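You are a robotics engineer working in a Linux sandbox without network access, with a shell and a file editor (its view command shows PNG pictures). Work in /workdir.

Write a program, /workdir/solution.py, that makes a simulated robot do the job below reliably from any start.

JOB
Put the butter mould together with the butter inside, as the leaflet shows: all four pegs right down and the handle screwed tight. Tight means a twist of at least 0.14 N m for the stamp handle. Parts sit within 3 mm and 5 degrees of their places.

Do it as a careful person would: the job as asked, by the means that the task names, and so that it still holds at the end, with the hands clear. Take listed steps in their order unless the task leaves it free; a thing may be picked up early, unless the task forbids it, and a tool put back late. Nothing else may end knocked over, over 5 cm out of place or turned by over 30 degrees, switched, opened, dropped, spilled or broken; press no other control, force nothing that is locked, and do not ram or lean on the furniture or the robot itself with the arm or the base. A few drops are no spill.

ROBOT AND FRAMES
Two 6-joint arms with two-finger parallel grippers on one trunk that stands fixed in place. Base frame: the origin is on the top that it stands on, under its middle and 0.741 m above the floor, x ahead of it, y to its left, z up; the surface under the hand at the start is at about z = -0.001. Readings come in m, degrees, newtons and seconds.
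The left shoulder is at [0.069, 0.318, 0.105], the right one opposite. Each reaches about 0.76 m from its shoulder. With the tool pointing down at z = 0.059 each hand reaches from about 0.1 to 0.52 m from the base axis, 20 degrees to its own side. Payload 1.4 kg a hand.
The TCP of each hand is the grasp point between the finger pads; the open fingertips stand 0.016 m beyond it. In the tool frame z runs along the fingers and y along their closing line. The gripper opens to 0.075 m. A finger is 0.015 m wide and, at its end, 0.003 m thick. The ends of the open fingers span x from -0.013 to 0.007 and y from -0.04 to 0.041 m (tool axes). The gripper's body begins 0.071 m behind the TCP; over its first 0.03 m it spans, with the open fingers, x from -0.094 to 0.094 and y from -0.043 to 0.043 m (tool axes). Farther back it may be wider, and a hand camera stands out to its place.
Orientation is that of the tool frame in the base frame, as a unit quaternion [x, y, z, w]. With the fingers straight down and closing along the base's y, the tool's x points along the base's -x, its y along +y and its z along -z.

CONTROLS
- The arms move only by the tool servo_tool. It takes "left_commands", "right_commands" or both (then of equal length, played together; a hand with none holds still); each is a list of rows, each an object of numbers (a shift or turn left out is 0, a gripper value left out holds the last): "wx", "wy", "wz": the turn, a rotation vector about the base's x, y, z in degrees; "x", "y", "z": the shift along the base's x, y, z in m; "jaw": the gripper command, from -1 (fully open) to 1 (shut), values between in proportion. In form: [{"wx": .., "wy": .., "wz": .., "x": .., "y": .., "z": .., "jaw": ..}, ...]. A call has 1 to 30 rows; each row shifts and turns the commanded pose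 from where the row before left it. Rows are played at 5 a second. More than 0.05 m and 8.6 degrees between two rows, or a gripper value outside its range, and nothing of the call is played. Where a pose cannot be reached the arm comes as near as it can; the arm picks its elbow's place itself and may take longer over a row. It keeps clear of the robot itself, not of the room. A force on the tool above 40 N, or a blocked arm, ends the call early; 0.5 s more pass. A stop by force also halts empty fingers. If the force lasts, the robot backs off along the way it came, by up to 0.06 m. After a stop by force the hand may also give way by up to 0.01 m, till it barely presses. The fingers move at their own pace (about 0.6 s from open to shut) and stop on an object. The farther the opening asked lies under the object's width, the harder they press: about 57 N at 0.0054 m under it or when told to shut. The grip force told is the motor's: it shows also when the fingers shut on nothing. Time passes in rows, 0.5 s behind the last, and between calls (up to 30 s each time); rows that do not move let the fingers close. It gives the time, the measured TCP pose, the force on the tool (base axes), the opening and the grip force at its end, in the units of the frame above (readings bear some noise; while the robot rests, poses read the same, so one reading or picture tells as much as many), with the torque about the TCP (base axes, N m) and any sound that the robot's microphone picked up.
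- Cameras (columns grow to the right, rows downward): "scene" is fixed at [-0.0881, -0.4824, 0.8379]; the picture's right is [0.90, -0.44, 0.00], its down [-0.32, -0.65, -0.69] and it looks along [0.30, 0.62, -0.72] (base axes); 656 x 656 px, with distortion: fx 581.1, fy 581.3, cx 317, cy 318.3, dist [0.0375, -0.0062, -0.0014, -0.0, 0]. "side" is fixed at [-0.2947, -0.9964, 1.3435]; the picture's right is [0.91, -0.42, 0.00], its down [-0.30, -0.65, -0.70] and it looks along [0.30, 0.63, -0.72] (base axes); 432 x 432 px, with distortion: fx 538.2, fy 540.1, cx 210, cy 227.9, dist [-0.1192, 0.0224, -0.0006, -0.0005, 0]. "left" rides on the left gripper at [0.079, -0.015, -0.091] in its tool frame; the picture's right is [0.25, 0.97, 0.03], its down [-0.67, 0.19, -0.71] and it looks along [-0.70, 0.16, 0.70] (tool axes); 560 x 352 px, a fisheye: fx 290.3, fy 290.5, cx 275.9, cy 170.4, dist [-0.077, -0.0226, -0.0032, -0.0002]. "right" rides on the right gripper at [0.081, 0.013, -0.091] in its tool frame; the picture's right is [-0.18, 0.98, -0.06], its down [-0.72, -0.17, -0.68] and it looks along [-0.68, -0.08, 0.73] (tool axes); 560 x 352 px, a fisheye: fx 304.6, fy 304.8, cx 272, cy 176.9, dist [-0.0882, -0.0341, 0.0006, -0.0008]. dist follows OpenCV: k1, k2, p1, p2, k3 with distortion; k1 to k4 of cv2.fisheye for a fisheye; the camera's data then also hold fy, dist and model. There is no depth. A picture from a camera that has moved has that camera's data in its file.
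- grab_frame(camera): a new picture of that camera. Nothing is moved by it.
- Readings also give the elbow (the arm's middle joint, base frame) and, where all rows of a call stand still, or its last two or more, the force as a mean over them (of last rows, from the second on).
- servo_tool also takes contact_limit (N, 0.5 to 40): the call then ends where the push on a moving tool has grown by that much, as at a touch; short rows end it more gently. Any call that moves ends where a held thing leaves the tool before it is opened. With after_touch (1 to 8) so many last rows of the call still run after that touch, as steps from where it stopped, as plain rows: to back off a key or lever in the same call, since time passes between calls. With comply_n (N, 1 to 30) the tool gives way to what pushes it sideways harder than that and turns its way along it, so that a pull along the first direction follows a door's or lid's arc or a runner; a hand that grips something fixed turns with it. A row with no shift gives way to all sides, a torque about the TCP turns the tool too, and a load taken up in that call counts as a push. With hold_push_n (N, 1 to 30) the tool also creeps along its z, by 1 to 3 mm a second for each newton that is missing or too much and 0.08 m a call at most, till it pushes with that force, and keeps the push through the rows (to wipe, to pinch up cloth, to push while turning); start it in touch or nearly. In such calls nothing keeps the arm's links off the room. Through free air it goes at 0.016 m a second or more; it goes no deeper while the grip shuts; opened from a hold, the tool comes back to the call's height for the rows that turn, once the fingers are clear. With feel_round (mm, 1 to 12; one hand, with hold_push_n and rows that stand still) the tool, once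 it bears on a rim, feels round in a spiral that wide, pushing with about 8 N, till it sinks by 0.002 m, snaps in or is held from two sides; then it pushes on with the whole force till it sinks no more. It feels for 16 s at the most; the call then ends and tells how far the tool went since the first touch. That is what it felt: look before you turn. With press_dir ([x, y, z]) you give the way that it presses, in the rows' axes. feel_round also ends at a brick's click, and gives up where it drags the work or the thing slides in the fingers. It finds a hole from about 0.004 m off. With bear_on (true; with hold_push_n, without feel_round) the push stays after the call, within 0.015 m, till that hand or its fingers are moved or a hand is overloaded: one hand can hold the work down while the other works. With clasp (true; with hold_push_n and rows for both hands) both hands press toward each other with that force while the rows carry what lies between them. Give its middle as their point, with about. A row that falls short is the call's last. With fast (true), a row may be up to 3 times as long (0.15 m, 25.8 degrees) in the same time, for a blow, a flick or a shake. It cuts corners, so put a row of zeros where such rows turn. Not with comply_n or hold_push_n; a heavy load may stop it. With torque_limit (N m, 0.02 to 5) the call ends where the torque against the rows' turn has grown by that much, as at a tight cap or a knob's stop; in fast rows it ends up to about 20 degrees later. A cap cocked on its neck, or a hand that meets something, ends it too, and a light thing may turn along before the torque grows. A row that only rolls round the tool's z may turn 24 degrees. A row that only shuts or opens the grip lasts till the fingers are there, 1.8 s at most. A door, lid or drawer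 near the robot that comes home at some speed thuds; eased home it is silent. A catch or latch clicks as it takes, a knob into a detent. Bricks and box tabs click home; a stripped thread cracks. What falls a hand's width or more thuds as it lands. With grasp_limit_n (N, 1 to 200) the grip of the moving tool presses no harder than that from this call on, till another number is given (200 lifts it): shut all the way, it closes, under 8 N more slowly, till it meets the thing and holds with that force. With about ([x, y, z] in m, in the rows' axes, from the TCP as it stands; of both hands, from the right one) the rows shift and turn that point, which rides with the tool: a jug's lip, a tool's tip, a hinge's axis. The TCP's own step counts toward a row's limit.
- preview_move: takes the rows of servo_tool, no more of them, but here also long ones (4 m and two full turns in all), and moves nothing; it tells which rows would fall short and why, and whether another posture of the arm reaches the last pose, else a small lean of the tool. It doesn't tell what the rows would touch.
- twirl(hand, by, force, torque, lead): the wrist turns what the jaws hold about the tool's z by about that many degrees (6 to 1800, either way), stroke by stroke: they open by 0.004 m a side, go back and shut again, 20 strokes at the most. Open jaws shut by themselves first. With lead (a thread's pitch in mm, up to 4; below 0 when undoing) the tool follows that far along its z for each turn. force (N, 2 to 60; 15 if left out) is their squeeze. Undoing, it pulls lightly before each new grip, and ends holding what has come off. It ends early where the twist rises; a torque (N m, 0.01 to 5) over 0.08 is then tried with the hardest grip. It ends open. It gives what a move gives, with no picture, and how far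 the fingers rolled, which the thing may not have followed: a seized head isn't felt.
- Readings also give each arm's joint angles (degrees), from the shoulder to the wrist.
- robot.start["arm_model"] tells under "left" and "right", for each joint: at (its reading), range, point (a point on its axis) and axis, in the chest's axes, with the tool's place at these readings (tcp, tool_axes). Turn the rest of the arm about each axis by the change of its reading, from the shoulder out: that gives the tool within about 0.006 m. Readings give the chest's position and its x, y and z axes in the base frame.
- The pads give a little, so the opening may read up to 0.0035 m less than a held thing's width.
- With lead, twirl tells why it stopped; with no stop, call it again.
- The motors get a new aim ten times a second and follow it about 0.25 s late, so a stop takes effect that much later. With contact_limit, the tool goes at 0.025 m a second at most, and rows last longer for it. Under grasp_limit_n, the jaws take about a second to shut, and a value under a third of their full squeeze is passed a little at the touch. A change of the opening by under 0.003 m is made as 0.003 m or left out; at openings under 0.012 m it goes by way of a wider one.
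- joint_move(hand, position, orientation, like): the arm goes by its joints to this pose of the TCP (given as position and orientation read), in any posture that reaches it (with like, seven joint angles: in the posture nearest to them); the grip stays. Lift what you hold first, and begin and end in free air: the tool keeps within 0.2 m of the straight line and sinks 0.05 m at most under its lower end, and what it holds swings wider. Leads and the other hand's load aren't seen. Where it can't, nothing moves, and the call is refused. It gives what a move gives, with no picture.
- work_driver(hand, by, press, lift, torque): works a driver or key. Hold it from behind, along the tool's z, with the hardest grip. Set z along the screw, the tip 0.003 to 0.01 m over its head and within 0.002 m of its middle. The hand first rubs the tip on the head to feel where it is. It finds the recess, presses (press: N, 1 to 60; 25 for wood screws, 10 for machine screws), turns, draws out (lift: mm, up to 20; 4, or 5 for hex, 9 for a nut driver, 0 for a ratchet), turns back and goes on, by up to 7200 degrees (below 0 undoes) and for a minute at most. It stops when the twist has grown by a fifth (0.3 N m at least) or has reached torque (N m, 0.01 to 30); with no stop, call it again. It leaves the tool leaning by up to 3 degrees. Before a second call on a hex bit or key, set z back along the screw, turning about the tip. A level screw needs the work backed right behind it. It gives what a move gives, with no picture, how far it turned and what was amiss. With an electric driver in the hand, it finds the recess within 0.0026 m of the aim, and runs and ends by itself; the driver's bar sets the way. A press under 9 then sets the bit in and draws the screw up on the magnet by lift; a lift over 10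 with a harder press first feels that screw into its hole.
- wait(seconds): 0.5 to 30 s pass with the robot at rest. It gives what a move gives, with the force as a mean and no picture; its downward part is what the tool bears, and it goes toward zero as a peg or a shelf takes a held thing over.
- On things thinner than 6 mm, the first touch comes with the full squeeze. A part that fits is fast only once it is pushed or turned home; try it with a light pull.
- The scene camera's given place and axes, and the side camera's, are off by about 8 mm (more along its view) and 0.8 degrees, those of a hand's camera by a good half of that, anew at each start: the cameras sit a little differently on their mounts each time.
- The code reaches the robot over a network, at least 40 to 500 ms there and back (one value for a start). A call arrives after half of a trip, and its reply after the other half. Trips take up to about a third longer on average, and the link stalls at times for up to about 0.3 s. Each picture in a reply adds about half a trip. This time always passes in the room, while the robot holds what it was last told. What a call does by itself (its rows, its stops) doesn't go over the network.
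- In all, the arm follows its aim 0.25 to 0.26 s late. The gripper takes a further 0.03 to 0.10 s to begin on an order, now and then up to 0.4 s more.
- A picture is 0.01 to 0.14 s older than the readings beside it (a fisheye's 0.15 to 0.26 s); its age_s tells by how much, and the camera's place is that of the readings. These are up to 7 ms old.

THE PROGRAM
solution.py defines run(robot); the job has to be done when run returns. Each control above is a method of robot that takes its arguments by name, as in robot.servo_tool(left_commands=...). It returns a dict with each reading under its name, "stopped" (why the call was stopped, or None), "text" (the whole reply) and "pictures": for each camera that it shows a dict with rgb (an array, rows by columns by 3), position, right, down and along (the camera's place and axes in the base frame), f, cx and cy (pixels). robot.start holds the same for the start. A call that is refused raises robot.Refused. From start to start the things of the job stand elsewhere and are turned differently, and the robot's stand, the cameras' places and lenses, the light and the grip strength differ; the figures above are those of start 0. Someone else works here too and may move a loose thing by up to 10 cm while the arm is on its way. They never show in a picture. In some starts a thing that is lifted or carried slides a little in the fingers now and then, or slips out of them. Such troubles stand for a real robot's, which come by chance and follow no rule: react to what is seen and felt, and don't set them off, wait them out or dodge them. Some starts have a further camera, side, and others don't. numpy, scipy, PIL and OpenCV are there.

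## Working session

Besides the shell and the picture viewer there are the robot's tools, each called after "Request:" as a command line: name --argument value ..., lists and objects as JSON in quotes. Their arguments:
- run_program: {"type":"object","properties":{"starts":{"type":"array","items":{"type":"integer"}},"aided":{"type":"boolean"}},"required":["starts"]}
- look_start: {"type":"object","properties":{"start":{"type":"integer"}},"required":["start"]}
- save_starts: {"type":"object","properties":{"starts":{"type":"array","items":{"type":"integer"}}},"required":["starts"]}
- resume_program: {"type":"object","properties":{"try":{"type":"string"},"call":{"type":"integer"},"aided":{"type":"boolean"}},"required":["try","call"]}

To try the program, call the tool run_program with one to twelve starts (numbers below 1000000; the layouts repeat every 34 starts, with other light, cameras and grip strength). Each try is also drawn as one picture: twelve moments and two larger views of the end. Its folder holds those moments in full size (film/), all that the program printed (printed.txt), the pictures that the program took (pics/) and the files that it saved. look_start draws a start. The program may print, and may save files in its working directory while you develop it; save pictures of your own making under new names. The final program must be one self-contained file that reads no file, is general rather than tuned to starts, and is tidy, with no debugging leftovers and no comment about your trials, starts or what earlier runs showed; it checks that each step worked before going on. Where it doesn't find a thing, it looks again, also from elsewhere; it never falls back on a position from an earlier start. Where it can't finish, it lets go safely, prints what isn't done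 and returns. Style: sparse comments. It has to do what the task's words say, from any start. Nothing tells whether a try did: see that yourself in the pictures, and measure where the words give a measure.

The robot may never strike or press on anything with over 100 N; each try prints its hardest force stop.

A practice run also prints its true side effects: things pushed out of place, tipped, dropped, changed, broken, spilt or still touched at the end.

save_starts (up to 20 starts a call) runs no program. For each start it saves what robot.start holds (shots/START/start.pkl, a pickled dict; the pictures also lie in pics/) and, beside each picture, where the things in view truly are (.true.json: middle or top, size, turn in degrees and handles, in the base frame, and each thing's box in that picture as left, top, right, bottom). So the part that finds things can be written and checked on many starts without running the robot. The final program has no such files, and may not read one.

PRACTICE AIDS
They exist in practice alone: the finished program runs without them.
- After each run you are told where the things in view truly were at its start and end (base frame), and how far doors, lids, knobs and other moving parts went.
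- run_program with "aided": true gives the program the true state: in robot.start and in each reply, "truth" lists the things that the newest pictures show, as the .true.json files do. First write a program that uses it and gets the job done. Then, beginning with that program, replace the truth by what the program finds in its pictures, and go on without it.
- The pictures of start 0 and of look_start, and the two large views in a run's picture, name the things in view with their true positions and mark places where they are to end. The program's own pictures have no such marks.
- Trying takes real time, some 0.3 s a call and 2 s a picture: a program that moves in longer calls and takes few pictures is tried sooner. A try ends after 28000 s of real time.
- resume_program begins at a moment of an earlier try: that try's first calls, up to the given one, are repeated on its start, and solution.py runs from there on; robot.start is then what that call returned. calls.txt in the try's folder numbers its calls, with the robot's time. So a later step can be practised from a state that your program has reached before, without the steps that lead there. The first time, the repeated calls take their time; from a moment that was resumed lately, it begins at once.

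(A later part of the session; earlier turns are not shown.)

```bash
cd /workdir && cat src/m_job.py
```

```text
# ---------------------------------------------------------------- the job

TRIES = 1.5 * np.array([(0, 0), (1, 0), (-1, 0), (0, 1), (0, -1), (2, 0), (-2, 0)])  # aims along and across the view
PITCH, THREAD = 1.75, 2160  # the stud takes six turns
TIGHT = 0.25  # N m beyond the running torque


class Job(Planner):
    def pick(self, arm, part, grasp):
        how = HANDLING[part.kind]

        def tool(up=0.0):
            return pose(Z * up) @ part.world() @ grasp

        def stays(wide, limit):
            before = part.centre()
            match = self.look(arm, part.root(), wide)
            log("part %.2f/%d c%.2f" % (match.support(part), match.nodes[part].count, match.colour(part)), error(part))  #DEV
            if match.support(part) < 0.3:
                part.rest(None, part.world())
                raise Lost(part)
            return norm(part.centre() - before) < limit

        self.make_way(arm)
        above = apply(part.world(), part.shape.points)[:, 2].max() + 28 - tool()[2, 3]
        self.travel(arm, arm.reach(tool(above + 20)))
        if not stays(True, 15):
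            return False
        arm.line(tool(above))
        if not stays(False, 6):
            return False
        q = arm.solve(tool())[None]
        opening = max([min(how.width + extra, 75) for extra in (26, 18, 12, 8)],
                      key=lambda w: min(self.clearance(arm, q, w, [part])[0], (w - how.width) / 2))
        arm.open(opening)
        arm.line(tool())
        goal = tool()
        arm.settle(goal, (1.2, 0.7, 1.2, 1, 1.5, 1), PAD, goal[:3, :3], 5)
        if part.kind == "butter":
            arm.grip_softly(how.width)
        else:
            arm.grip()
        log("gripped %.1f" % arm.width, arm.reply[arm.hand + "_grasp_force"], offset(arm.world(), goal))  #DEV
        if abs(arm.width - how.width + 1) > 4 or norm(offset(arm.world(), goal)) > 9:
            arm.open(max(opening, arm.width + 8))
            self.withdraw(arm)
            raise Lost(part.root())
        part.rest(arm, twist(offset(arm.world(), goal) * (1, 0, 1, 0, 1, 0)) @ inv(grasp), IN_HAND)
        arm.held, arm.load = part, how.weight
        return True

    @staticmethod
    def withdraw(arm):
        arm.line(pose(Z * 42) @ arm.world(), 5)
        arm.open()

    def fetch(self, seat):
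        """Takes up a part for a seat, by a grasp that brings it there or to a stopover."""
        parts = [seat.part] if seat.part else [t for t in self.things if t.kind == seat.kind and t.root() is not self.board]
        cost, grasp, arm, part = min(((*self.direct(p, p.world(), seat), p) for p in parts), key=lambda option: option[0])
        place = seat
        if cost > 12 and not (seat.part and seat.entered()):
            holds = {a: self.grasps(a, part, part.world()) for a in self.tuned}
            other = self.stopover(part, holds, seat)
            if other[0] < 1.5 * cost - 6:
                cost, grasp, arm, place = other
        if not np.isfinite(cost):
            raise Trouble(f"no hand can take the {seat.kind}")
        log("PLAN", part.kind, arm.hand, "tilt %.0f cost %.1f" % (np.arctan2(-grasp[2, 0], -grasp[2, 2]) / RAD, cost), "direct" if place is seat else place.T[:3, 3])  #DEV
        if self.pick(arm, part, grasp):
            seat.part, seat.via = part, place
            if not seat.entered():
                arm.line(pose(Z * (HANDLING[part.kind].draw + 15)) @ arm.world(), 4, False)

    def enter(self, arm, seat):
        """Brings the held part a little way into its seat."""
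        part, way = seat.part, seat.way
        afloat = 0.7 * (1 - way[2]) * Z
        hover = seat.tool(way * (seat.rim + 7))
        top = max([apply(t.world(), t.shape.points)[:, 2].max() for t in self.family(seat.root)], default=0)
        self.travel(arm, arm.reach(pose(Z * max(top + 20 - apply(hover, arm.cargo())[:, 2].min(), 20)) @ hover))
        self.look(arm, seat.root, True)
        if norm(offset(hover, seat.tool(way * (seat.rim + 7)))[:3]) > 5:
            return False
        arm.line(seat.tool(way * (seat.rim + 7) + 4 * afloat))
        if not seat.base:
            return True
        self.look(arm, seat.root)
        sight = (part.world() - arm.world() @ arm.mount)[:3, 3] @ seat.frame()[:3, :3]
        across, dips = unit(np.cross(way, sight)), part.kind not in ("long side", "end piece")
        for bias in TRIES @ (np.cross(across, way), across) + afloat:
            for last in (False, True):
                tip, start = part.T[:3, 3], seat.tool(way * (seat.rim + 3) + bias)
                if dips:
                    start = arm.place(arm.solve(seat.tool(way * (seat.rim - 0.5) + bias)) + arm.dip(tip, -3.5))
                arm.settle(start, np.multiply(seat.aim, 1 if last else 2), tip, seat.frame()[:3, :3], 8 if last else 3)
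                if not last:
                    self.look(arm, seat.root)
                log("settled", seat.miss(), "" if last else error(part, seat))  #DEV
            if dips:
                arm.step(arm.dip(tip, 9))
            else:
                arm.push(seat.tool(way * (seat.rim - 6) + bias), 12, 1 if way[2] else 4)
            self.look(arm, seat.root)
            log("pecked", seat.miss(), arm.reply[arm.hand + "_force"], error(part, seat))  #DEV
            if seat.entered():
                return True
            arm.line(seat.tool(way * (seat.rim + 5) + afloat), 3, False)
        return False

    def put(self, arm, seat):
        """Takes the held part to its seat and lets go."""
        part, way = seat.part, seat.way
        opening = HANDLING[part.kind].width + 9
        if not (seat.base and seat.entered()) and not self.enter(arm, seat):
            return
        if seat.fall:
            heights = np.arange(22, seat.fall + 6, 2)
            room = self.clearance(arm, arm.solve(np.array([seat.tool(Z * h) for h in heights])), opening)
            self.hover(arm, seat, heights[np.minimum(room, 3).argmax()])
        elif way[2]:
            outward = X * np.sign(seat.T[0, 3])
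            for pull in (0, 1.5, 3):
                arm.push(seat.tool(outward * pull - Z * 2.5), 9, 1)
                log("pushed", seat.miss())  #DEV
                if seat.out() < 2.5 or part.kind != "peg":
                    break
                arm.line(seat.tool(outward * (pull + 1.5) + Z * (seat.out() + 2)), 3, False)
        else:
            arm.push(seat.tool(0.5 * Z - 3.5 * way, 0.8 * np.cross(Z, way)), 8, 4)
            log("pushed", seat.miss())  #DEV
        self.release(arm, seat, opening)

    def hover(self, arm, seat, height):
        """Centres the held part over its seat."""
        arm.line(seat.tool(Z * height), 3, False)
        for _ in range(2):
            self.look(arm, seat.root, True)
            log("hover", seat.miss(), error(seat.part, seat))  #DEV
            arm.settle(seat.tool(Z * height), seat.aim, apply(seat.part.T, 15 * Z), seat.frame()[:3, :3], 5)
        log("hovered", seat.miss())  #DEV

    def release(self, arm, seat, opening):
        part, way = seat.part, seat.way
        arm.step(np.zeros(6))
        out = seat.out()
        shift = (seat.miss()[:3] - way * out) * (1, 1, 0) + way * out * (out > 1.5 and not seat.fall)
        arm.let_go()
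        part.rest(seat.base, seat.T, seat.spread)
        part.T = pose(shift) @ seat.T
        arm.open(opening)
        self.withdraw(arm)
        if seat.base:
            self.inspect(seat, arm)

    def inspect(self, seat, arm=None):
        """Notes whether the part is seen to sit right. If not, it gets a second and a third look from elsewhere."""
        part = seat.part
        for again in (not arm, True, True):
            if again:
                arm = next((view.arm for view in self.glimpse(part.centre(), 200)), arm or self.tuned[0])
            match = self.look(arm, self.board, True, {part: np.maximum(seat.spread, (1.5, 1.5, 1.5, 1.5, 1.5, 0))})
            seen = match.support(part) > 0.4
            seat.filled = seen and (abs(seat.miss()) < seat.allowed).all()
            log("RESULT", part.kind, seat.filled, "%.2f/%d c%.2f" % (match.support(part), match.nodes[part].count, match.colour(part)), seat.miss(), error(part, seat))  #DEV
            if seat.filled:
                return
        if not seen:
            part.rest(None, part.world())
            self.seek(part)

    def fill(self, seat):
        """Takes the next step toward filling a seat. Tells whether it is filled."""
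        arm = next((a for a in self.arms if a.held), None)
        checkpoint(self, "held" if arm else seat.kind)  #DEV
        if arm:
            part, hold = arm.held, (inv(arm.held.T)[None], np.zeros(1))
            if not np.isfinite(self.carry(arm, part, *hold, seat.via)[0]):
                seat.via = self.stopover(part, {arm: hold}, seat)[3]
                if not seat.via:
                    raise Trouble(f"the {part.kind} cannot be put anywhere")
            part.rest(arm, part.T @ inv(self.carry(arm, part, *hold, seat.via)[2]), part.spread)
            self.put(arm, seat.via)
        elif not seat.filled:
            self.fetch(seat)
        return seat.filled

    def insist(self, step, seat):
        """Repeats a step until it has worked, finding again what gets lost on the way."""
        lost = None
        for _ in range(16):
            try:
                if lost and lost is seat.part and norm(seat.miss()[:2]) < 6 and seat.out() < seat.rim + 10:
                    lost.rest(seat.base, seat.T, seat.spread)
                    self.inspect(seat)
                elif lost:
                    self.seek(lost)
                lost = None
                if step(seat):
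                    return
            except Lost as trouble:
                lost = trouble.thing
                log("LOST", lost.kind)  #DEV
        raise Trouble(f"the {seat.kind} does not go into its place")

    def arc(self, arm, handle, angles, lead=0.0):
        """Tool poses round the handle's ball, over the middle of the mould."""
        height, ahead = handle.world()[2, 3] + 39, heading(self.board.centre() - FOOT[arm.hand])
        return np.array([pose(apply(self.board.T, Z * (height + lead * (a - angles[0]) / 360)), rot(Z * (ahead + a)) @ DOWN)
                         for a in angles])

    def come_to(self, handle):
        """Puts open fingers round the handle. Gives the arm and the angles through which it can turn."""
        def stroke(arm):
            angles = np.arange(102, -103, -6)
            able = np.isfinite(self.strains(arm, handle, self.arc(arm, handle, angles), [0 * Z, -10 * Z], 48))
            runs = [[a for a, _ in run] for good, run in itertools.groupby(zip(angles, able), lambda item: item[1]) if good]
            return max(runs, key=len, default=[])

        arm = max(self.tuned, key=lambda a: len(stroke(a)) - norm(FOOT[a.hand] - self.board.centre()) / 40)
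        angles = stroke(arm)
        if len(angles) < 6:
            raise Trouble("no hand can turn the handle")
        middle = [angles[len(angles) // 2]]
        self.make_way(arm)
        self.travel(arm, arm.reach(pose(Z * 45) @ self.arc(arm, handle, middle)[0]))
        self.look(arm, self.board, True)
        arm.open(48)
        arm.line(self.arc(arm, handle, middle)[0])
        return arm, angles

    def take_handle(self, arm, handle, angle, force):
        if self.look(arm, self.board, True).support(handle) < 0.4:
            raise Trouble("the handle is off its stud")
        arm.settle(self.arc(arm, handle, [angle])[0], (1, 1, 1.5, 1.5, 1.5, 5), tries=4)
        arm.grip(force)
        if abs(arm.width - 32.5) > 4:
            raise Trouble("the handle is not between the fingers")

    def screw(self, seat):
        """Turns the handle down in strokes, the last ones slowly, until it is tight."""
        handle, rolled, running = seat.part, 0, [0.07]
        handle.spread = (0.5, 0.5, 5, 1, 1, 0)
        arm, angles = self.come_to(handle)
        span = angles[0] - angles[-1]
        for _ in range(2 * THREAD // span):
            now = abs(arm.solve(self.arc(arm, handle, angles))[:, 5] - arm.q[5]).argmin()
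            arm.follow(arm.reach(self.arc(arm, handle, angles[now::-1])), 35)
            force, pace = (40, 9) if rolled + span > THREAD - 100 or seat.out() < -7.5 else (18, 35)
            self.take_handle(arm, handle, angles[0], force)
            turning = arm.follow(arm.reach(self.arc(arm, handle, angles, PITCH)), pace, False, torque_limit=0.12)
            rolled += span
            log("stroke", pace, turning, arm.torque, seat.out().round(1), seat.base.T[:3, 3], error(handle))  #DEV
            if turning and arm.torque < np.median(running) + 0.12:
                running.append(arm.torque)
            elif self.tighten(arm, np.median(running) + TIGHT) and seat.out() < -5:
                arm.step(np.zeros(6))
                arm.open(48)
                self.withdraw(arm)
                return True
            arm.open(48)
        raise Trouble("the handle does not get tight")

    @staticmethod
    def tighten(arm, torque):
        """Leads the last joint ever farther while the others keep the hand over the stud. Tells whether it held."""
        start, urge = arm.world(), np.zeros(6)
        for _ in range(16):
            if arm.torque > torque:
                return True
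            rolled = offset(start, arm.world())[5]
            arm.follow([arm.solve(start @ turn(Z * (rolled + 1)))], 6, False, urge)
            urge[5] -= 0.5 * (offset(start, arm.world())[5] < rolled + 0.8 and urge[5] > -3)
            log("tighten", arm.torque, offset(start, arm.world()), urge[5])  #DEV
        return False

    def straighten(self, seat):
        """Tightening may leave the stamp askew. It is then lifted by the handle and set down in the middle."""
        stamp, handle = self.family(self.board)[-2:]
        self.inspect(seat)
        if seat.filled and norm(seat.miss()[:2]) < 1.5 and abs(seat.miss()[5]) < 2.8:
            return True
        arm, angles = self.come_to(handle)
        self.take_handle(arm, handle, angles[len(angles) // 2], 40)
        T = inv(arm.world()) @ stamp.world()
        stamp.rest(arm, pose(-Y * T[1, 3]) @ T, 1.5 * IN_HAND)
        arm.held, arm.load = stamp, HANDLING["stamp"].weight
        self.hover(arm, seat, 3)
        arm.step(arm.dip(stamp.T[:3, 3], seat.out()))
        self.release(arm, seat, 48)
        return False

    def seats(self):
        """Where the parts belong, in the leaflet's order."""
        board = self.board
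        sides = [Seat("long side", board, pose((0, s * 36.7, 20))) for s in SIGNS]
        yield from sides
        for s in SIGNS:
            end = Seat("end piece", board, flat(s * 61, 0, 20, 90), s * X)
            end.rim += max(s * side.part.T[0, 3] for side in sides)
            yield end
        yield from (Seat("peg", side.part, pose((s * 75.6, 0, 14))) for s in SIGNS for side in sides)
        yield Seat("butter", board, pose(Z * 30))
        stamp = Seat("stamp", board, pose(Z * 74))
        yield stamp
        yield Seat("handle", stamp.part, pose(Z * 26.5))

    def work(self):
        self.survey()
        seats = []
        for seat in self.seats():
            seats.append(seat)
            if resumed(self, seat):  #DEV
                continue  #DEV
            self.insist(self.fill, seat)
        checkpoint(self, "screw")  #DEV
        self.insist(self.screw, seats[-1])
        self.insist(self.straighten, seats[-2])
        for arm in self.arms:
            self.park(arm)


def run(robot):
    Job(robot).work()
```

```bash
cd /workdir && cat src/i_survey.py src/b_shapes.py
```

```text
# ---------------------------------------------------------------- looking round

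TABLE = np.array([(x, y) for x in range(50, 810, 150) for y in range(-750, 760, 150)])
HAUNTS = np.array([(x, y, 15) for x in range(60, 620, 180) for y in range(-630, 640, 180)])
YAWS = {"leaflet": range(0, 360, 12), "board": range(0, 180, 10), "rack": range(0, 360, 10), "jar": [0],
        "peg holder": range(0, 180, 10), "handle": range(0, 360, 20), "peg": range(0, 360, 15)}
FIXED, RAW, TUNED = (5, 0.5), (8, 3), (1.5, 0.4)  # how far off a camera's pose may be
WIDE, NARROW = (18, 10, 5, 3), (8, 4, 3)
IN_HAND = np.array([1.2, 0.4, 0.8, 0.7, 2, 0.7])

# The poses in which a part rests on a level face.
RESTS = {
    "long side": [pose(), pose(Z * 7) @ turn(X * 90) @ pose(-Z * 32)],
    "end piece": [pose(), pose(Z * 6) @ turn(X * 90) @ pose(-Z * 32)],
    "peg": [pose(Z * 7) @ turn(Y * 90) @ pose(-Z * 34)],
    "butter": [pose()],
    "stamp": [pose()],
    "handle": [pose(Z * 16.2) @ turn(Y * 85) @ pose(-Z * 25), pose()],
}


def assemblage(kind):
    """A thing as it rests on the table, with what it holds."""
    root = Thing(kind, pose())
    if kind == "rack":
        return [root] + [Thing(plate, pose((0, y, 10)), root, (4, 0.6, 0.3, 2, 0.3, 0.7)) for plate, y, _ in SLOTS]
    if kind == "peg holder":
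        return [root] + [Thing("peg", pose((x, 0, 6)), root, (0.7, 0.7, 0.3, 1.2, 1.2, 0)) for x in (-69, -23, 23, 69)]
    return [root]


def around(point):
    return point[:2] + np.array(list(itertools.product((-65, 65), repeat=2)))


def leeway(root, shift, yaw):
    """A loose part may lie askew on something; the trays stand level."""
    return level(shift, yaw, min(shift, 3) * (root.kind in RESTS))


class Lookout(Scene):
    def __init__(self, robot):
        super().__init__(robot)
        self.tuned = []
        self.board = None

    def doubt(self, view):
        return FIXED if not view.arm else TUNED if view.arm in self.tuned else RAW

    def make_way(self, arm):
        self.park(self.arms[arm is self.arms[0]])

    def sweep(self):
        """Pictures of the whole table, from high above it and from the fixed cameras."""
        views = []
        for arm in self.arms:
            arm.follow([TUCKED + arm.q * (1, 0, 0, 0, 0, 1)])
        for arm in self.arms:
            self.make_way(arm)
            for swing, width in ((-65, 75), (-25, 8), (15, 75), (55, 30)):
                arm.open(width)
                self.travel(arm, TUCKED + arm.outward * np.array([swing, 0, 0, 0, 30, -90]))
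                views.append(self.view(arm.hand))
            arm.open()
            self.park(arm)
        return views + [self.view(camera) for camera in self.robot.start["pictures"] if camera not in HANDS]

    def fit_mount(self, arm, views):
        """Corrects the hand camera's place by where it sees the fingers."""
        def tools(mount, reaches):
            for view in views:
                nodes = gripper(Node(None, inv(mount), spread=(4, 0.2)), view.width, traced=True)
                fit(view.picture, nodes, reaches)
                yield nodes[2].support + nodes[3].support, nodes[0]

        best = max(tools(arm.mount, (30, 20, 10, 5, 3)), key=lambda item: item[0])[1].T
        shifts = [offset(best, tool.T) for _, tool in tools(inv(best), (5, 3, 3))]
        arm.mount = inv(best @ twist(np.median(shifts, 0)))

    def glimpse(self, point, near=260):
        """A new view of a point, in a list that is empty if no hand can get one."""
        for arm in sorted(self.tuned or self.arms, key=lambda a: (not a.held, norm(FOOT[a.hand] - point))):
            self.make_way(arm)
            if not arm.held and arm.width < 70:
                arm.open()
            for q in sorted(self.viewpoints(arm, point, near, 12), key=lambda q: abs(norm(q - arm.q) - 40)):
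                if self.route(arm, q, 40) is not None:
                    self.travel(arm, q, 40)
                    return [self.view(arm.hand)]
        return []

    def find(self, views, family, spots, least, yaws=None, heights=(0,)):
        """Moves the family to where the views show it best. Tells whether they do."""
        root, others = family[0], [t for t in self.things if t not in family]
        before, leads = root.T, []
        for view, rest, height in itertools.product(views, RESTS.get(root.kind, [before]), heights):
            root.T = pose(Z * height) @ rest
            found = proposals(view, family, others, spots, yaws or YAWS.get(root.kind, range(0, 180, 12)))
            leads += [(score, move @ root.T, view) for score, move in found[:3]]
        root.T, best = before, None
        spreads = {**dict.fromkeys(family), root: leeway(root, 15, 8)}
        top = (0, 0)  #DEV
        for score, T, view in sorted(leads, key=lambda lead: -lead[0])[:12]:
            match = Match(view, others + family, spreads, self.doubt(view), (14, 8, 5, 3), {root: T})
            top = max(top, (score, match.support(*family)), key=sum)  #DEV
            if score + match.support(*family) > least:
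                least, best = score + match.support(*family), match
        if best:
            best.accept()
        log("find", root.kind, bool(best), "%.2f+%.2f" % top, root.centre(), best and best.view.arm and best.view.arm.hand, error(root))  #DEV
        return best is not None

    def confirm(self, family, **options):
        """Tells whether a closer view shows the family at the same place."""
        root = family[0]
        for _ in range(2):
            before = root.centre()
            views = self.glimpse(before, 190 + root.shape.radius)
            if self.find(views, family, [before[:2]], 1.2, **options) and norm(root.centre() - before) < 35:
                return True
        return False

    def hunt(self, family, points, **options):
        """Looks at one point after the other until the family is found."""
        return any(self.find(self.glimpse(point, 250 + family[0].shape.radius), family, around(point), 1.2, **options)
                   and self.confirm(family, **options) for point in points)

    def seek(self, root):
        """Finds a thing again that was moved or has fallen."""
        last = root.centre() * (1, 1, 0) + Z * 20
        points = [last] * 3 + sorted(HAUNTS, key=lambda point: norm(point - last))
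        options = dict(heights=(0, 20)) if root.kind in RESTS else dict(yaws=range(-40, 41, 8))
        if not self.hunt(self.family(root), points, **options):
            raise Trouble(f"the {root.kind} is not to be found")

    def discover(self, views, kind):
        family = assemblage(kind)
        if not (self.find(views, family, TABLE, 1.15) and self.confirm(family) or self.hunt(family, sorted(HAUNTS, key=norm) * 2)):
            raise Trouble(f"the {kind} is not to be found")
        self.things += family
        return family[0]

    def tune(self, arm):
        """Learns the arm's errors from views of the board."""
        board, known = self.board, self.board.T
        self.make_way(arm)
        postures = self.viewpoints(arm, board.centre(), 235, 300)
        sightings, used = [], []
        for _ in range(min(24, len(postures))):
            apart = norm((postures[:, None] - (used or [np.median(postures, 0)])) / (1, 1, 1, 1, 1, 2.5)).min(1)
            used.append(postures[apart.argmax() if used else apart.argmin()])
            path = self.route(arm, used[-1], 50)
            if path is None or not arm.follow(path):
                continue
            view = self.view(arm.hand)
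            match = Match(view, self.things, {board: None}, (12, 4), (40, 25, 12, 6, 3, 3)[min(len(sightings), 2):])
            if match.support(board) < 0.65:
                before = board.centre()
                if not self.find([view], [board], around(before), 1.35, range(-40, 41, 8)):
                    continue
                if norm(board.centre() - before) > 15:
                    sightings = []
                match = Match(view, self.things, {board: None}, (12, 4), (6, 3))
            scatter = match.slack.scatter + np.diag([0.4] * 3 + [0.15] * 3) ** 2
            sightings.append((view.read, view.way, inv(board.T) @ match.tool(), np.linalg.inv(np.linalg.cholesky(scatter))))
            placed, misfit = arm.calibrate(sightings, board.T, 25)
            log("tune", arm.hand, len(sightings), "sup %.2f misfit %.1f" % (match.support(board), misfit), placed[:3, 3], arm.errors[0])  #DEV
            if misfit > 6:
                sightings = sightings[-1:]
                placed, _ = arm.calibrate(sightings, board.T, 25)
            board.T = placed
            if len(sightings) == 8:
                if self.tuned and norm(offset(known, placed)) < 14:
                    board.T, _ = arm.calibrate(sightings, known, 0.5)
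                self.tuned.append(arm)
                return

    def survey(self):
        views = self.sweep()
        for arm in self.arms:
            self.fit_mount(arm, [view for view in views if view.arm is arm])
        for kind in ("leaflet", "jar", "tile"):
            family = assemblage(kind)
            self.things += family * self.find(views, family, TABLE, 1.25)
        self.board = self.discover(views, "board")
        for arm in sorted(self.arms, key=lambda a: norm(FOOT[a.hand] - self.board.centre())):
            self.tune(arm)
        if not self.tuned:
            raise Trouble("no hand sees the board well enough")
        for thing in self.things[:-1]:
            self.find(views, [thing], [thing.centre()[:2]], 1.25)
        for kind in ("rack", "peg holder", "butter", "stamp", "handle"):
            self.discover(views, kind)

    def look(self, arm, root, wide=False, loose=()):
        """Updates a thing, what stands on it and what the hand holds from a new picture."""
        view, family, held = self.view(arm.hand), self.family(root), arm.held
        spreads = {t: t.spread for t in family + self.family(held)}
        if root:
            spreads[root] = leeway(root, 6, 3) if wide else leeway(root, 1.5, 0.6)
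        spreads.update(loose)
        match = Match(view, self.things, spreads, TUNED, WIDE if wide else NARROW)
        log("look", "%.2f" % match.support(*family), "slack", offset(pose(), match.slack.T), *["| %s %.2f/%d c%.2f %s" % (t.kind, match.support(t), match.nodes[t].count, match.colour(t), offset(t.T, match.pose(t))) for t in spreads if t is root or t is held or t in loose])  #DEV
        if root and match.support(*family) < 0.5:
            raise Lost(root)
        match.accept()
        arm.slack = view.slack
        if held and match.support(held) < 0.6:
            self.follow_slide(view, held, match.support(held))
        return match

    def follow_slide(self, view, part, support):
        """Looks for the held part at other places in the fingers."""
        slides = [pose(PAD + (x, 0, z), rot(Y * tilt)) @ pose(-PAD) @ part.T
                  for x, z, tilt in itertools.product((0, -5, 5), (0, 6), (0, -12, 12))]
        best = max((Match(view, self.things, {part: IN_HAND * (3, 1, 4, 1, 3, 1)}, None, (12, 6, 3), {part: T})
                    for T in slides), key=lambda match: match.support(part))
        log("slide? %.2f -> %.2f" % (support, best.support(part)), offset(part.T, best.pose(part)))  #DEV
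        if best.support(part) > max(support + 0.2, 0.55):
            part.rest(part.parent, best.pose(part), 1.5 * IN_HAND)


# ---------------------------------------------------------------- the things' shapes

def finger(side):
    def section(z, back, inner, outer):
        return [(x, side * y, z) for x in (5.7, back) for y in (inner, outer)]

    kink = section(-11.1, -29.7, 0.92, 7.62)
    return Shape([Solid(section(15.15, 5.5, -0.6, 2.7) + section(12.95, -7.5, -0.47, 3.11) + kink),
                  Solid(kink + section(-48.5, -64.4, 3.1, 23.2) + section(-64, -78.7, 4.0, 23.2))])


def tenon(side):
    return Solid([(side * x, y, z) for x, cut in ((55, 0), (84.3, 0), (89, 2.3))
                  for y in (cut - 6.9, 6.9 - cut) for z in (20.2 + cut, 43.9 - cut)], "pale")


def pat(x, y, z, r):
    corner = unit(np.array([v for v in itertools.product((0, 1.0), repeat=3) if max(v)])) * r + (x - r, y - r, z - r)
    return Solid(np.vstack([corner * s + Z * z for s in itertools.product(SIGNS, repeat=3)]), "pale")


def page(x, up, wide, high):
    """Corners of a rectangle on the leaflet."""
    return apply(pose((0, -96, 3), rot(X * 62.1)), [(x + a * wide, up + b * high, 0) for a in SIGNS for b in SIGNS])


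SIGNS = (-1, 1)
FINGERS = {side: finger(side) for side in SIGNS}
PAD = np.array([-3.0, 0, 6])
PALM = Shape([box((-94, 8), 66, (-110, -61))])
SLOTS = (("end piece", -78, 6), ("end piece", -26, 6), ("long side", 26, 7), ("long side", 78, 7))
SHAPES = {
    "board": Shape([box(129.6, 74.6, (4.8, 20), "pale"), box(54.7, 28.4, (20, 30), "pale")]
                   + [box(50, (s * 45, s * 53.8), (20, 31.5), "pale") for s in SIGNS]),
    "rack": Shape([box(60, 99.5, (1, 9.8), "dark")]
                  + [box(49.7, (y + s * (t + 0.2), y + s * (t + 8)), (9.8, 21.5), "dark")
                     for _, y, t in SLOTS for s in SIGNS]),
    "peg holder": Shape([box(90, 25, (1, 35.7), "pale")]),
    "long side": Shape([box(55, 6.9, (0.2, 63.8), "pale"), tenon(1), tenon(-1)],
                       [ring(3.5, 43.9, s * 75.6) for s in SIGNS]),
    "end piece": Shape([box(62, 6, z, "red") for z in ((0.2, 19.3), (45, 64))]
                       + [box(x, 6, (19.3, 45), "red") for x in (28.7, (44.3, 62), (-62, -44.3))]),
    "peg": Shape([lathe([(6.9, 30), (6.9, 64.9), (4.9, 68)], "dark"), lathe([(1.9, 0), (3.3, 5), (3.3, 30)], "dark")]),
    "butter": Shape([pat(51.9, 26, 22, 5.5)]),
    "stamp": Shape([box(53.5, 27.8, (0.5, 14.7), "red"), lathe([(5.9, 14.7), (5.9, 27.3), (4.5, 31.8)], "pale")]),
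    "handle": Shape([lathe([(13.9, 0), (13.8, 3), (10.9, 17.6)], "pale"),
                     lathe([(10.9, 17.6), (16.3, 27.7), (17.1, 37.3), (15.1, 46), (9, 50.4)], "pale")]),
    "tile": Shape([box(70, 42, (1, 8), "white")]),
    "leaflet": Shape([Solid(np.vstack([page(0, 151.5, 210, 151.5) + Y * y for y in (0, 3)]), "paper")]),
    "jar": Shape([lathe([(55.5, 0), (55.5, 121)], "paper"), lathe([(57, 121), (57, 137)], "brown")]),
}
PRINTS = [page(*picture) for picture in ((-152, 220, 32, 16), (-52, 222, 28, 22), (48, 218, 32, 20), (-150, 122, 34, 22),
                                         (-52, 132, 28, 22), (45, 112, 32, 14), (-100, 50, 38, 26), (101, 48, 58, 34))]
```

```bash
cd /workdir && cat src/z_dev.py src/h_search.py; cat dry.py; cat dryall.sh; cat build.py; cat ed.py
```

```text
# ================================================================ development only
import pickle, time, traceback
np.set_printoptions(precision=1, suppress=True, linewidth=200)
D = type("D", (), dict(pics=[], matches=[], calls=0, clock=0, truth=None, moves=[], out=None, states={}, forces=[], scene=None))


def log(*a):
    D.out = D.out or open("dev.txt", "w")
    print(f"[{D.calls} {D.clock:.0f}s p{len(D.pics) - 1} m{len(D.matches) - 1}]", *a, file=D.out, flush=True)


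class Spy:
    def __init__(s, robot):
        s.r, s.start, s.Refused = robot, robot.start, robot.Refused

    def __getattr__(s, name):
        def f(**k):
            r = getattr(s.r, name)(**k)
            D.calls += 1
            D.clock = r.get("clock", D.clock)
            if name == "grab_frame":
                D.truth = r.get("truth")
                d = dict(r["pictures"][k["camera"]], truth=D.truth, camera=k["camera"])
                r["pictures"][k["camera"]]["index"] = len(D.pics)
                D.pics.append(dict(d, rgb=cv2.imencode(".jpg", np.asarray(d["rgb"]), [1, 97, cv2.IMWRITE_JPEG_SAMPLING_FACTOR, cv2.IMWRITE_JPEG_SAMPLING_FACTOR_444])[1]))
            else:
                D.forces.append((D.calls, r.get("left_force"), r.get("right_force"), r.get("left_torque"), r.get("right_torque")))
                odd = [l for l in r["text"].splitlines() if not l.startswith(("clock", "left_", "right_", "chest", "left joints", "right joints"))]
                if odd or r.get("stopped"):
                    log("SAYS", name, odd, r.get("stopped"))
            return r
        return f


_view, _match, _follow, _step = View.__init__, Match.__init__, Arm.follow, Arm.step


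def view_init(s, data, arms, arm=None):
    _view(s, data, arms, arm)
    s.index = data.get("index")
    if s.index is not None:
        D.pics[s.index]["arms"] = [(a.read, a.way, a.width, a.q) for a in arms]


def match_init(s, view, things, spreads, doubt, reaches, guesses=()):
    things = list(things)
    _match(s, view, things, spreads, doubt, reaches, guesses)
    D.matches.append(dict(pic=view.index, mount=view.mount(), tool=view.slack @ view.unslacked(), width=getattr(view, "width", None), doubt=doubt, reaches=reaches, slack=s.slack.T,
                          things=[(t.kind, things.index(t.parent) if t.parent in things else -1 if t.parent is None else -2, s.nodes[t].parent.prior @ s.nodes[t].T, s.pose(t), t in spreads, spreads.get(t), s.nodes[t].support, s.nodes[t].count) for t in things]))


def follow(s, path, *a, **k):
    q = s.q
    ok = _follow(s, path, *a, **k)
    D.moves.append(("follow", s.hand, D.calls, q, np.array(path), s.q, s.angles(s.command), s.reply[s.hand + "_force"], a, k))
    return ok


def step(s, change, *a, **k):
    q = s.q
    ok = _step(s, change, *a, **k)
    D.moves.append(("step", s.hand, D.calls, q, change, s.q, s.angles(s.command), s.reply[s.hand + "_force"], a, k))
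    return ok


View.__init__, Match.__init__, Arm.follow, Arm.step = view_init, match_init, follow, step


def checkpoint(job, tag):
    idx = lambda p: -1 if p is None else job.things.index(p) if isinstance(p, Thing) else p.hand
    D.states[D.calls] = dict(arms=[{k: getattr(a, k) for k in ("errors", "slack", "way", "doubt", "load", "mount", "command", "grip_width")} for a in job.arms],
                             tuned=[a.hand for a in job.tuned], things=[(t.kind, t.T, idx(t.parent), {k: v for k, v in vars(t).items() if k not in ("kind", "T", "parent", "shape")}) for t in job.things])
    log("CHECKPOINT", tag)


def restore(job, S):
    for a, d in zip(job.arms, S["arms"]):
        vars(a).update(d)
        a.note(a.reply)
    job.tuned = [a for a in job.arms if a.hand in S["tuned"]]
    job.things = [Thing(k, T) for k, T, *_ in S["things"]]
    for t, (_, _, p, more) in zip(job.things, S["things"]):
        vars(t).update(more)
        t.parent = None if p == -1 else job.arms[HANDS.index(p)] if p in HANDS else job.things[p]
        if p in HANDS:
            t.parent.held = t
    job.board = next(t for t in job.things if t.kind == "board")


def resumed(job, seat):
    if not RESUME:
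        return False
    for t in job.things:
        if t.kind == seat.kind and t.parent is seat.base and np.allclose(t.expected, seat.T):
            seat.part, seat.filled = t, True
            return True
    seat.part = next((a.held for a in job.arms if a.held), None)


NAMES = {'board': 'mould board', 'rack': 'slotted holder', 'butter': 'butter block', 'stamp': 'butter stamp', 'handle': 'stamp handle', 'tile': 'butter tile', 'jar': 'stoneware jar'}


def error(thing, seat=None):
    """truth minus estimate; with a seat, in the board's frame"""
    def near(t):
        c = [(np.array(u["centre"]) * 1000, u) for u in D.truth or [] if u["name"] == NAMES.get(t.kind, t.kind)]
        return min(c, key=lambda p: norm(p[0] - t.centre())) if c else (None, None)
    D.z = next((u["foot_top_z"][0] * 1000 for u in D.truth or [] if u["name"] == "mould board"), getattr(D, "z", 0))
    p, u = near(thing)
    if p is None:
        return ""
    if seat and seat.base and near(seat.root)[0] is not None:
        b, v = near(seat.root)
        yaw = v["yaw"] + 180 * round((heading(seat.root.T[:, 0]) - v["yaw"]) / 180)
        p = apply(inv(flat(*b[:2], D.z, yaw)), p)
        return "true %s t%d err %s" % (p, u["tilt"], p - apply(inv(seat.root.T), thing.centre()))
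    return "err %s" % (p - Z * D.z - thing.centre())


def verdict(robot):
    T = robot.grab_frame(camera="scene").get("truth")
    if not T:
        return
    b = next(u for u in T if u["name"] == "mould board")
    B = flat(b["centre"][0] * 1000, b["centre"][1] * 1000, b["foot_top_z"][0] * 1000, b["yaw"])
    goal = {"long side": (0, 36.7, 52, 0), "end piece": (61, 0, 52, 90), "peg": (75.6, 36.7, 68, None), "butter block": (0, 0, 52, 0), "butter stamp": (0, 0, 90, 0), "stamp handle": (0, 0, 116, None)}
    out = []
    for u in T:
        if u["name"] in goal:
            g = goal[u["name"]]
            out.append("%s %.1f/%d" % (u["name"].split()[-1], norm(abs(apply(inv(B), np.array(u["centre"]) * 1000)) - g[:3]), max(u["tilt"], 0 if g[3] is None else abs((u["yaw"] - b["yaw"] - g[3] + 90) % 180 - 90))))
    log("VERDICT", ", ".join(out))


_run = run


def run(robot):
    t0 = time.process_time()
    try:
        robot = Spy(robot)
        if RESUME:
            D.calls, S = pickle.loads(RESUME)
            Job.survey = lambda job: restore(job, S)
        (experiment or _run)(robot)
        verdict(robot)
    except Exception:
        log(traceback.format_exc())
        print("CRASH", traceback.format_exc()[-300:])
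    finally:
        log("END cpu %.0f" % (time.process_time() - t0))
        pickle.dump(dict(pics=D.pics, matches=D.matches, moves=D.moves, states=D.states, forces=D.forces), open("log.pkl", "wb"))


RESUME = experiment = None


# ---------------------------------------------------------------- finding things by colour and outline

# Mean and spread of (log red/green, log green/blue, log green), and how far each follows the table's tint.
PAINTS = {
    "table": ((-0.26, 0.18, 4.65), (0.06, 0.05, 0.4), 1.0),
    "pale": ((0.05, 0.31, 5.0), (0.07, 0.11, 0.4), 0.5),
    "red": ((0.34, 0.41, 4.2), (0.11, 0.14, 0.5), 0.4),
    "dark": ((0.15, 0.25, 3.45), (0.1, 0.14, 0.5), 0.4),
    "white": ((-0.02, 0.06, 5.35), (0.05, 0.06, 0.25), 0.4),
    "black": ((-0.05, -0.02, 3.9), (0.07, 0.09, 0.6), 0.4),
}


def paint_shares(view):
    """For each pixel, how likely each paint is."""
    if view.paints is None:
        red, green, blue = np.log(view.picture.smooth + 12).transpose(2, 0, 1)
        tint = np.dstack([red - green, green - blue, green])
        grid = np.mgrid[0:720:12, -700:700:12, 0:1].reshape(3, 1, -1).T
        samples, inside = view.picture.sample(tint, apply(inv(view.eye()), grid))
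        samples = samples[inside & (samples[..., 0] < -0.1) & (samples[..., 1] > -0.02) & (samples[..., 2] > 3.9)]
        cast = np.median(samples, 0) - PAINTS["table"][0] if len(samples) > 20 else np.zeros(3)
        odds = np.dstack([(1 + norm((tint - mean - follows * cast) / spread) ** 2 / 8) ** -5.5 / np.prod(spread)
                          for mean, spread, follows in PAINTS.values()])
        share = dict(zip(PAINTS, (odds / odds.sum(-1, keepdims=True)).transpose(2, 0, 1)))
        share["brown"] = share["pale"] + share["red"]
        darker = (cv2.morphologyEx(blue, cv2.MORPH_CLOSE, np.ones((61, 61))) - blue - 0.1) * 4
        share["print"] = (share["brown"] + share["dark"]) * darker.clip(0, 1)
        share["paper"] = (share["white"] + share["pale"]) * (1 - darker.clip(0, 1))
        view.paints = {paint: values.astype(np.float16) for paint, values in share.items()}
    return view.paints


def fill(image, corners, value):
    cv2.fillConvexPoly(image, cv2.convexHull((corners * 8).clip(-3e4, 3e4).astype(np.int32)), value, shift=3)


def unexplained(view, things, paints):
    """The shares of some paints, less what these things and the arms account for."""
    picture, back = view.picture, inv(view.eye())
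    masks = np.ones((len(paints),) + picture.rgb.shape[:2], np.uint8)
    for thing in things:
        for solid in thing.shape.solids:
            points = np.vstack([solid.points, solid.points[solid.ends].mean(1)])
            pixels, inside = picture.project(apply(back @ thing.world(), points))
            for mask, paint in zip(masks[1:], paints[1:]):
                if inside.any() and (paint == solid.paint or thing.kind == "leaflet"):
                    fill(mask, pixels, 0)
    for arm, q, width in view.postures:
        if arm is not view.arm:
            centres, radii = arm.balls(q[None], width)
            for centre, radius in zip(apply(back, centres[0]), radii):
                pixel, inside = picture.project(centre)
                for mask in masks[1:] if inside else ():
                    cv2.circle(mask, pixel.astype(int).tolist(), int(picture.f * radius / norm(centre)), 0, -1)
    for node in gripper(Node(None, inv(view.mount())), view.width)[1:] if view.arm else ():
        for solid, mask in itertools.product(node.shape.solids, masks):
            fill(mask, picture.project(apply(node.seen(), solid.points))[0], 0)
    masks = cv2.erode(np.dstack(masks), np.ones((5, 5), np.uint8))
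    return np.dstack([paint_shares(view)[paint] for paint in paints]).astype(np.float32) * masks


def proposals(view, family, others, spots, yaws, tile=150):
    """Slides the painted silhouette of a family over tiles of the table. Gives (score, move), the best first."""
    solids = [(apply(t.world(), s.points), s.paint) for t in family for s in t.shape.solids]
    points = np.vstack([p for p, _ in solids])
    middle = (points.min(0) + points.max(0)) / 2
    radius = norm(points - middle).max()
    centres = np.array([p.mean(0) for p, _ in solids])
    prints = [(apply(family[0].T, corners), "print") for corners in PRINTS if family[0].kind == "leaflet"]
    paints = ["table"] + sorted({paint for _, paint in solids + prints})
    shares, eye, pitch = unexplained(view, others, paints), view.eye(), max(radius / 24, 2.5)
    found = []
    for spot in np.c_[spots, np.full(len(spots), middle[2])]:
        above = eye[:3, 3] - spot
        if above[2] < max(0.3 * norm(above), points[:, 2].max() - middle[2] + 25):
            continue
        half = int(min(radius * norm(above) / above[2], 1.6 * radius) / pitch) + 4
        span = np.arange(-half - int(tile / 2 / pitch) - 1, half + int(tile / 2 / pitch) + 2) * pitch
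        plane = np.dstack([*np.meshgrid(span, span), np.zeros((len(span),) * 2)]) + spot
        patch, inside = view.picture.sample(shares, apply(inv(eye), plane))
        patch *= inside[..., None]
        if (patch[half:-half, half:-half, 1:].sum(-1) > 0.5).sum() < 12:
            continue
        for yaw in yaws:
            turned = turn(Z * yaw) @ pose(-middle)
            label = np.zeros((2 * half + 1,) * 2, np.uint8)
            order = np.argsort(2 * centres[:, 2] - norm(apply(turned, centres) - above))
            for p, paint in [solids[i] for i in order] + prints:
                p = apply(turned, p)
                shadow = above[:2] + (p - above)[:, :2] * above[2] / (above[2] - p[:, 2:])
                fill(label, shadow / pitch + half, paints.index(paint))
            body = label > 0
            rim = (cv2.dilate(label, np.ones((7, 7), np.uint8)) > 0) & ~body
            body, rim = body / body.sum(), rim / (rim.sum() + 1)
            template = np.dstack([0.2 * rim - body] + [body * (0.3 + 0.7 * (label == k)) - rim for k in range(1, len(paints))])
            if prints:
                paper, printed = [(label == k) / ((label == k).sum() + 1) for k in (1, 2)]
                template = np.dstack([template[..., 0], 0.5 * paper - 0.3 * printed - 0.1 * rim, 0.8 * (printed - paper)])
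            _, score, _, (u, v) = cv2.minMaxLoc(cv2.matchTemplate(patch, template.astype(np.float32), cv2.TM_CCORR))
            found.append((score, pose(spot + (span[u + half], span[v + half], 0)) @ turned))
    return sorted(found, key=lambda item: -item[0])
"""dry.py starts: runs the job's logic with a kinematic stand-in robot and no vision"""
exec(open("/workdir/dev.py").read())
import time,traceback
V='-v' in sys.argv;LOG=[]
def log(*a):
    if V and a[0] not in('look',): print(*a)
    if a[0]=='PLAN' and (float(a[3].split()[3])>5 or not isinstance(a[4],str)): LOG.append('%s:%s%s(%s)%s'%(a[1][0],a[2][0].upper(),a[3].split()[1],a[3].split()[3],'' if isinstance(a[4],str) else '>T'))
    if a[0] in('LOST','NUDGE'): LOG.append(a[0])
def checkpoint(*a): pass
def resumed(*a): return False
def fit(*a,**k): pass
Match.support=lambda s,*t:.9
Match.colour=lambda s,*t:.9
class Bot:
    Refused=ValueError
    def __init__(s,start):
        s.start=start;s.r={k:v for k,v in start.items()};s.r.update(stopped=None,text='');s.n=s.p=s.strokes=0
        s.c={h:readT(start,h) for h in HANDS};s.sh={h:reading_shift(h,ERROR_MEAN) for h in HANDS};s.q={h:inverse(h,pose(-s.sh[h])@s.c[h]) for h in HANDS}
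    def grab_frame(s,camera): s.p+=1;return s.start
    def servo_tool(s,**k):
        s.n+=1;s.r=dict(s.r,stopped=None)
        for h in HANDS:
            for r in k.get(h+'_commands',[]):
                d=np.array([r.get(a,0) for a in('x','y','z','wx','wy','wz')]);assert norm(d[:3])<.05 and norm(d[3:])<8.6
                s.c[h]=pose(s.c[h][:3,3]+d[:3]*1000,rot(d[3:])@s.c[h][:3,:3]);c=inverse(h,pose(-s.sh[h])@s.c[h]);A=s.job.arms[HANDS.index(h)];c=c-A.strain(Z*A.load)
                s.q[h]=np.clip(s.q[h],c-LAG,c+LAG);T=pose(s.sh[h])@forward(h,s.q[h])
                s.r[h+'_position']=T[:3,3]/1000;s.r[h+'_orientation']=Rotation.from_matrix(T[:3,:3]).as_quat()
                if 'jaw' in r:
                    w=37.5*(1-r['jaw']);s.r[h+'_torque']=[0,0,.5 if k.get('grasp_limit_n')==40 else .05]
                    if w==0:
                        a=s.job.arms[HANDS.index(h)];P=apply(a.world(),PAD+np.arange(-38,38,.5)[:,None]*Y+3*Z)
                        w=max((t.shape.distance(apply(inv(t.world()),P))<.3).sum()*.5 for t in s.job.things)
                        H=[t for t in s.job.things if t.kind=='handle'][0];H.T=pose(-Z*2*(k.get('grasp_limit_n')==18))@H.T
                    s.r[h+'_width']=w/1000;s.r[h+'_grasp_force']=5
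        return s.r
def setup(job,s):
    tt=true_things(truth(s));z=[T for n,T,_ in tt if n=='board'][0][2,3]
    job.things=[Thing(n,pose(-Z*z)@T@(turn(Z*90) if n=='handle' else pose())) for n,T,_ in tt]
    job.things.sort(key=lambda t:(t.kind=='handle',t.kind=='stamp'));job.board=next(t for t in job.things if t.kind=='board');job.tuned=job.arms
    for a in job.arms: a.follow([TUCKED+a.q*(1,0,0,0,0,1)])
if __name__=='__main__':
  for s in [int(a) for a in sys.argv[1:] if a[0]!='-']:
    if not truth(s): continue
    bot=Bot(shot(s));job=bot.job=Job(bot);Job.survey=lambda j:setup(j,s);t0=time.time();LOG.clear()
    try: job.work()
    except Trouble as e: LOG.append('TROUBLE '+str(e)+str([f.name+':'+str(f.lineno) for f in traceback.extract_tb(e.__traceback__)][-3:]))
    print(s,*LOG,'calls',bot.n,'pics',bot.p,'%.0fs'%(time.time()-t0),flush=True)
export OPENBLAS_NUM_THREADS=1; (python3 dry.py $(seq 0 2 33) > d0.txt 2>&1 & python3 dry.py $(seq 1 2 33) > d1.txt 2>&1; wait); sort -n d0.txt d1.txt | sed "s/'<module>:[0-9]*', //; s/calls//; s/pics [0-9]*//" | cut -c1-200
"""build.py [final] | [resume RUN CALL] [exp FILE]"""
import sys,glob,pickle
a=sys.argv[1:]
parts=sorted(f for f in glob.glob('/workdir/src/?_*.py'))
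if 'final' in a:
    s=''.join(open(f).read() for f in parts if 'z_dev' not in f)
    s=''.join(l for l in s.splitlines(True) if '#DEV' not in l)
else:
    s=''.join(open(f).read() for f in parts)
    if 'resume' in a:
        run,call=a[a.index('resume')+1],int(a[a.index('resume')+2])
        s+=f"RESUME = {pickle.dumps((call,pickle.load(open(f'/workdir/runs/{run}/log.pkl','rb'))['states'][call]))!r}\n"
    if 'exp' in a: s+=open(a[a.index('exp')+1]).read()
compile(s,'solution.py','exec')
open('/workdir/solution.py','w').write(s);print(len(s.splitlines()),'lines')
import glob
def sub(f,a,b):
    f=glob.glob(f'/workdir/src/{f}_*.py')[0];s=open(f).read();assert s.count(a)==1,(f,a,s.count(a));open(f,'w').write(s.replace(a,b))
def between(f,a,b,new):
    f=glob.glob(f'/workdir/src/{f}_*.py')[0];s=open(f).read();assert s.count(a)==1,(f,a,s.count(a));i=s.index(a);j=s.index(b,i) if b else len(s);open(f,'w').write(s[:i]+new+s[j:])
```

```bash
cd /workdir && cat src/c_fit.py; ls; ls runs | tail -30; df -h . | tail -1
```

```text
# ---------------------------------------------------------------- fitting shapes to pictures

class Node:
    """A frame in a tree that hangs from the camera. A fit may move it within its spread (mm and degrees)."""

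    def __init__(self, parent, T, shape=None, spread=None, margin=0.0, traced=True):
        self.parent, self.T, self.prior = parent, T.copy(), T.copy()
        self.shape, self.margin, self.traced = shape, margin, traced
        self.spread = None if spread is None else np.maximum(np.resize(np.repeat(spread, 6 // len(spread)), 6), 1e-3)
        self.support, self.count, self.outline = 0, 0, ((), ())

    def chain(self):
        return (self.parent.chain() if self.parent else []) + [self]

    def seen(self):
        return self.parent.seen() @ self.T if self.parent else self.T


def unhidden(points, nodes, owner):
    free = np.ones(len(points), bool)
    for other in nodes:
        if other.shape and other is not owner and free.any():
            back = inv(other.seen())
            free[free] = ~other.shape.hides(back[:3, 3], apply(back, points[free]), other.margin - 0.1)
    return free


def trace(picture, node, nodes, step=4.0):
    """The visible edge points of a node in the camera's axes."""
    T = node.seen()
    points, normals, outline, edge = node.shape.edges(inv(T)[:3, 3], step / picture.f)
    points, normals = apply(T, points), normals @ T[:3, :3].T
    keep = picture.project(points)[1]
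    keep[keep] = unhidden(points[keep] - 0.6 * unit(points[keep]), nodes, node)
    return points[keep], normals[keep], outline[keep], edge[keep]


def find_edges(picture, points, normals, reach, count=4):
    """The strongest steps in colour across each edge point: offsets in pixels, and weights."""
    rays = unit(points)
    pitch = 0.5 if reach < 6 else 1.0
    across = np.arange(-reach - 2, reach + 2.1, pitch)
    lines = rays[:, None] + across[:, None] * normals[:, None] / picture.f
    along = np.cross(rays, normals)[:, None] * 1.5 / picture.f
    (before, _), (level, inside), (after, _) = [picture.sample(picture.smooth, lines + k * along) for k in (-1, 0, 1)]
    level = (before + level + after) / 3
    slope = norm(np.gradient(level, pitch, axis=1))
    a, b, c = slope[:, :-2], slope[:, 1:-1], slope[:, 2:]
    peak = (b > a) & (b >= c) & inside[:, :-2] & inside[:, 2:]
    place = across[1:-1] + pitch * 0.5 * (a - c) / np.minimum(a - 2 * b + c, -1e-6) * peak
    contrast = ((slope - norm(after - before) / 3).clip(0) / (level.mean(-1) + 30))[:, 1:-1] * peak
    weight = contrast ** 2 / (contrast ** 2 + 0.06 ** 2) * (0.6 + contrast.clip(0, 0.4))
    best = np.argsort(-weight, 1)[:, :count]
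    return np.take_along_axis(place, best, 1), np.take_along_axis(weight, best, 1)


def fit(picture, nodes, reaches=(10, 5, 3), step=4.0):
    """Moves the nodes until their edges lie on the picture's. Each node is left with its share of edges found."""
    free = [n for n in nodes if n.spread is not None]
    traced = [n for n in nodes if n.shape and n.traced]
    stiffness = np.concatenate([n.spread for n in free]) ** -2.0
    for reach in reaches:
        parts = [trace(picture, n, nodes, step) for n in traced]
        owner = np.concatenate([np.full(len(p[0]), i) for i, p in enumerate(parts)])
        points, normals, outline, edge = [np.concatenate(a) for a in zip(*parts)]
        if len(points) < 5:
            return
        places, weights = find_edges(picture, points, normals, reach)
        weights *= np.where(outline, 1, 0.6)[:, None]
        pull = normals * (picture.f / norm(points))[:, None]
        J = np.zeros((len(points), 6 * len(free)))
        for k, node in enumerate(free):
            rows = np.isin(owner, [i for i, n in enumerate(traced) if node in n.chain()])
            T = node.seen()
            J[rows, 6 * k:6 * k + 3] = pull[rows] @ T[:3, :3]
            J[rows, 6 * k + 3:6 * k + 6] = np.cross(points[rows] - T[:3, 3], pull[rows]) @ T[:3, :3] * RAD
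        home = np.concatenate([offset(n.T, n.prior) for n in free])
        d = np.zeros(len(home))
        for width in np.geomspace(reach / 2, max(reach / 6, 0.7), 8):
            miss = places - (J @ d)[:, None]
            share = weights * np.exp(-0.5 * (miss / width) ** 2)
            share /= share.sum(1, keepdims=True) + 0.15
            trust = share.sum(1) / (1 + width ** 2)
            aim = (share * places).sum(1) / (share.sum(1) + 1e-9)
            H = J.T @ (J * trust[:, None]) + np.diag(stiffness)
            d = np.linalg.solve(H, J.T @ (trust * aim) + stiffness * home)
        scatter = np.linalg.inv(H)
        for k, node in enumerate(free):
            node.T = node.T @ twist(d[6 * k:6 * k + 6])
            node.scatter = scatter[6 * k:6 * k + 6, 6 * k:6 * k + 6]
    found = (weights * (np.abs(miss) < 1.3)).max(1) > 0.2
    for i, node in enumerate(traced):
        rows = (owner == i) & outline
        node.count, node.outline = int(rows.sum()), (points[rows], normals[rows])
        node.support = found[rows].sum() / (node.count + 1)
        rows = owner == i  #DEV
        node.dbg = (points[rows], normals[rows], edge[rows], aim[rows], share.sum(1)[rows], (J @ d)[rows], found[rows])  #DEV
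build.py
cal.pkl
col.pkl
d0.txt
d1.txt
dev.py
dry.py
dryall.sh
e1.py
e2.py
ed.py
edit1.py
edit2.py
hist.py
kin0.py
lay.py
mont.py
mv.py
par.pkl
pics
pk.py
runs
shots
show.py
solution.py
src
src_015
start0
t1.py
t10.py
t11.py
t12.py
t13.py
t14.py
t14b.py
t15.py
t15b.py
t16.py
t17.py
t18.py
t19.py
t2.py
t20.py
t21.py
t22.py
t23.py
t24.py
t25.py
t26.py
t27.py
t28.py
t29.py
t3.py
t30.py
t31.py
t4.py
t5.py
t6.py
t7.py
t8.py
t9.py
tr.py
tr2.py
why.py
007_start27
007_start3
007_start9
008_start26
008_start9
010_start0
010_start23
010_start4
011_start0
011_start23
012_start23
013_start23
014_start12
014_start2
014_start23
014_start27
014_start5
014_start9
015_start0
015_start1
015_start10
015_start11
015_start13
015_start14
015_start15
015_start3
015_start4
015_start5
015_start7
015_start8
/dev/vda        252G  3.1G   79G   4% /
```

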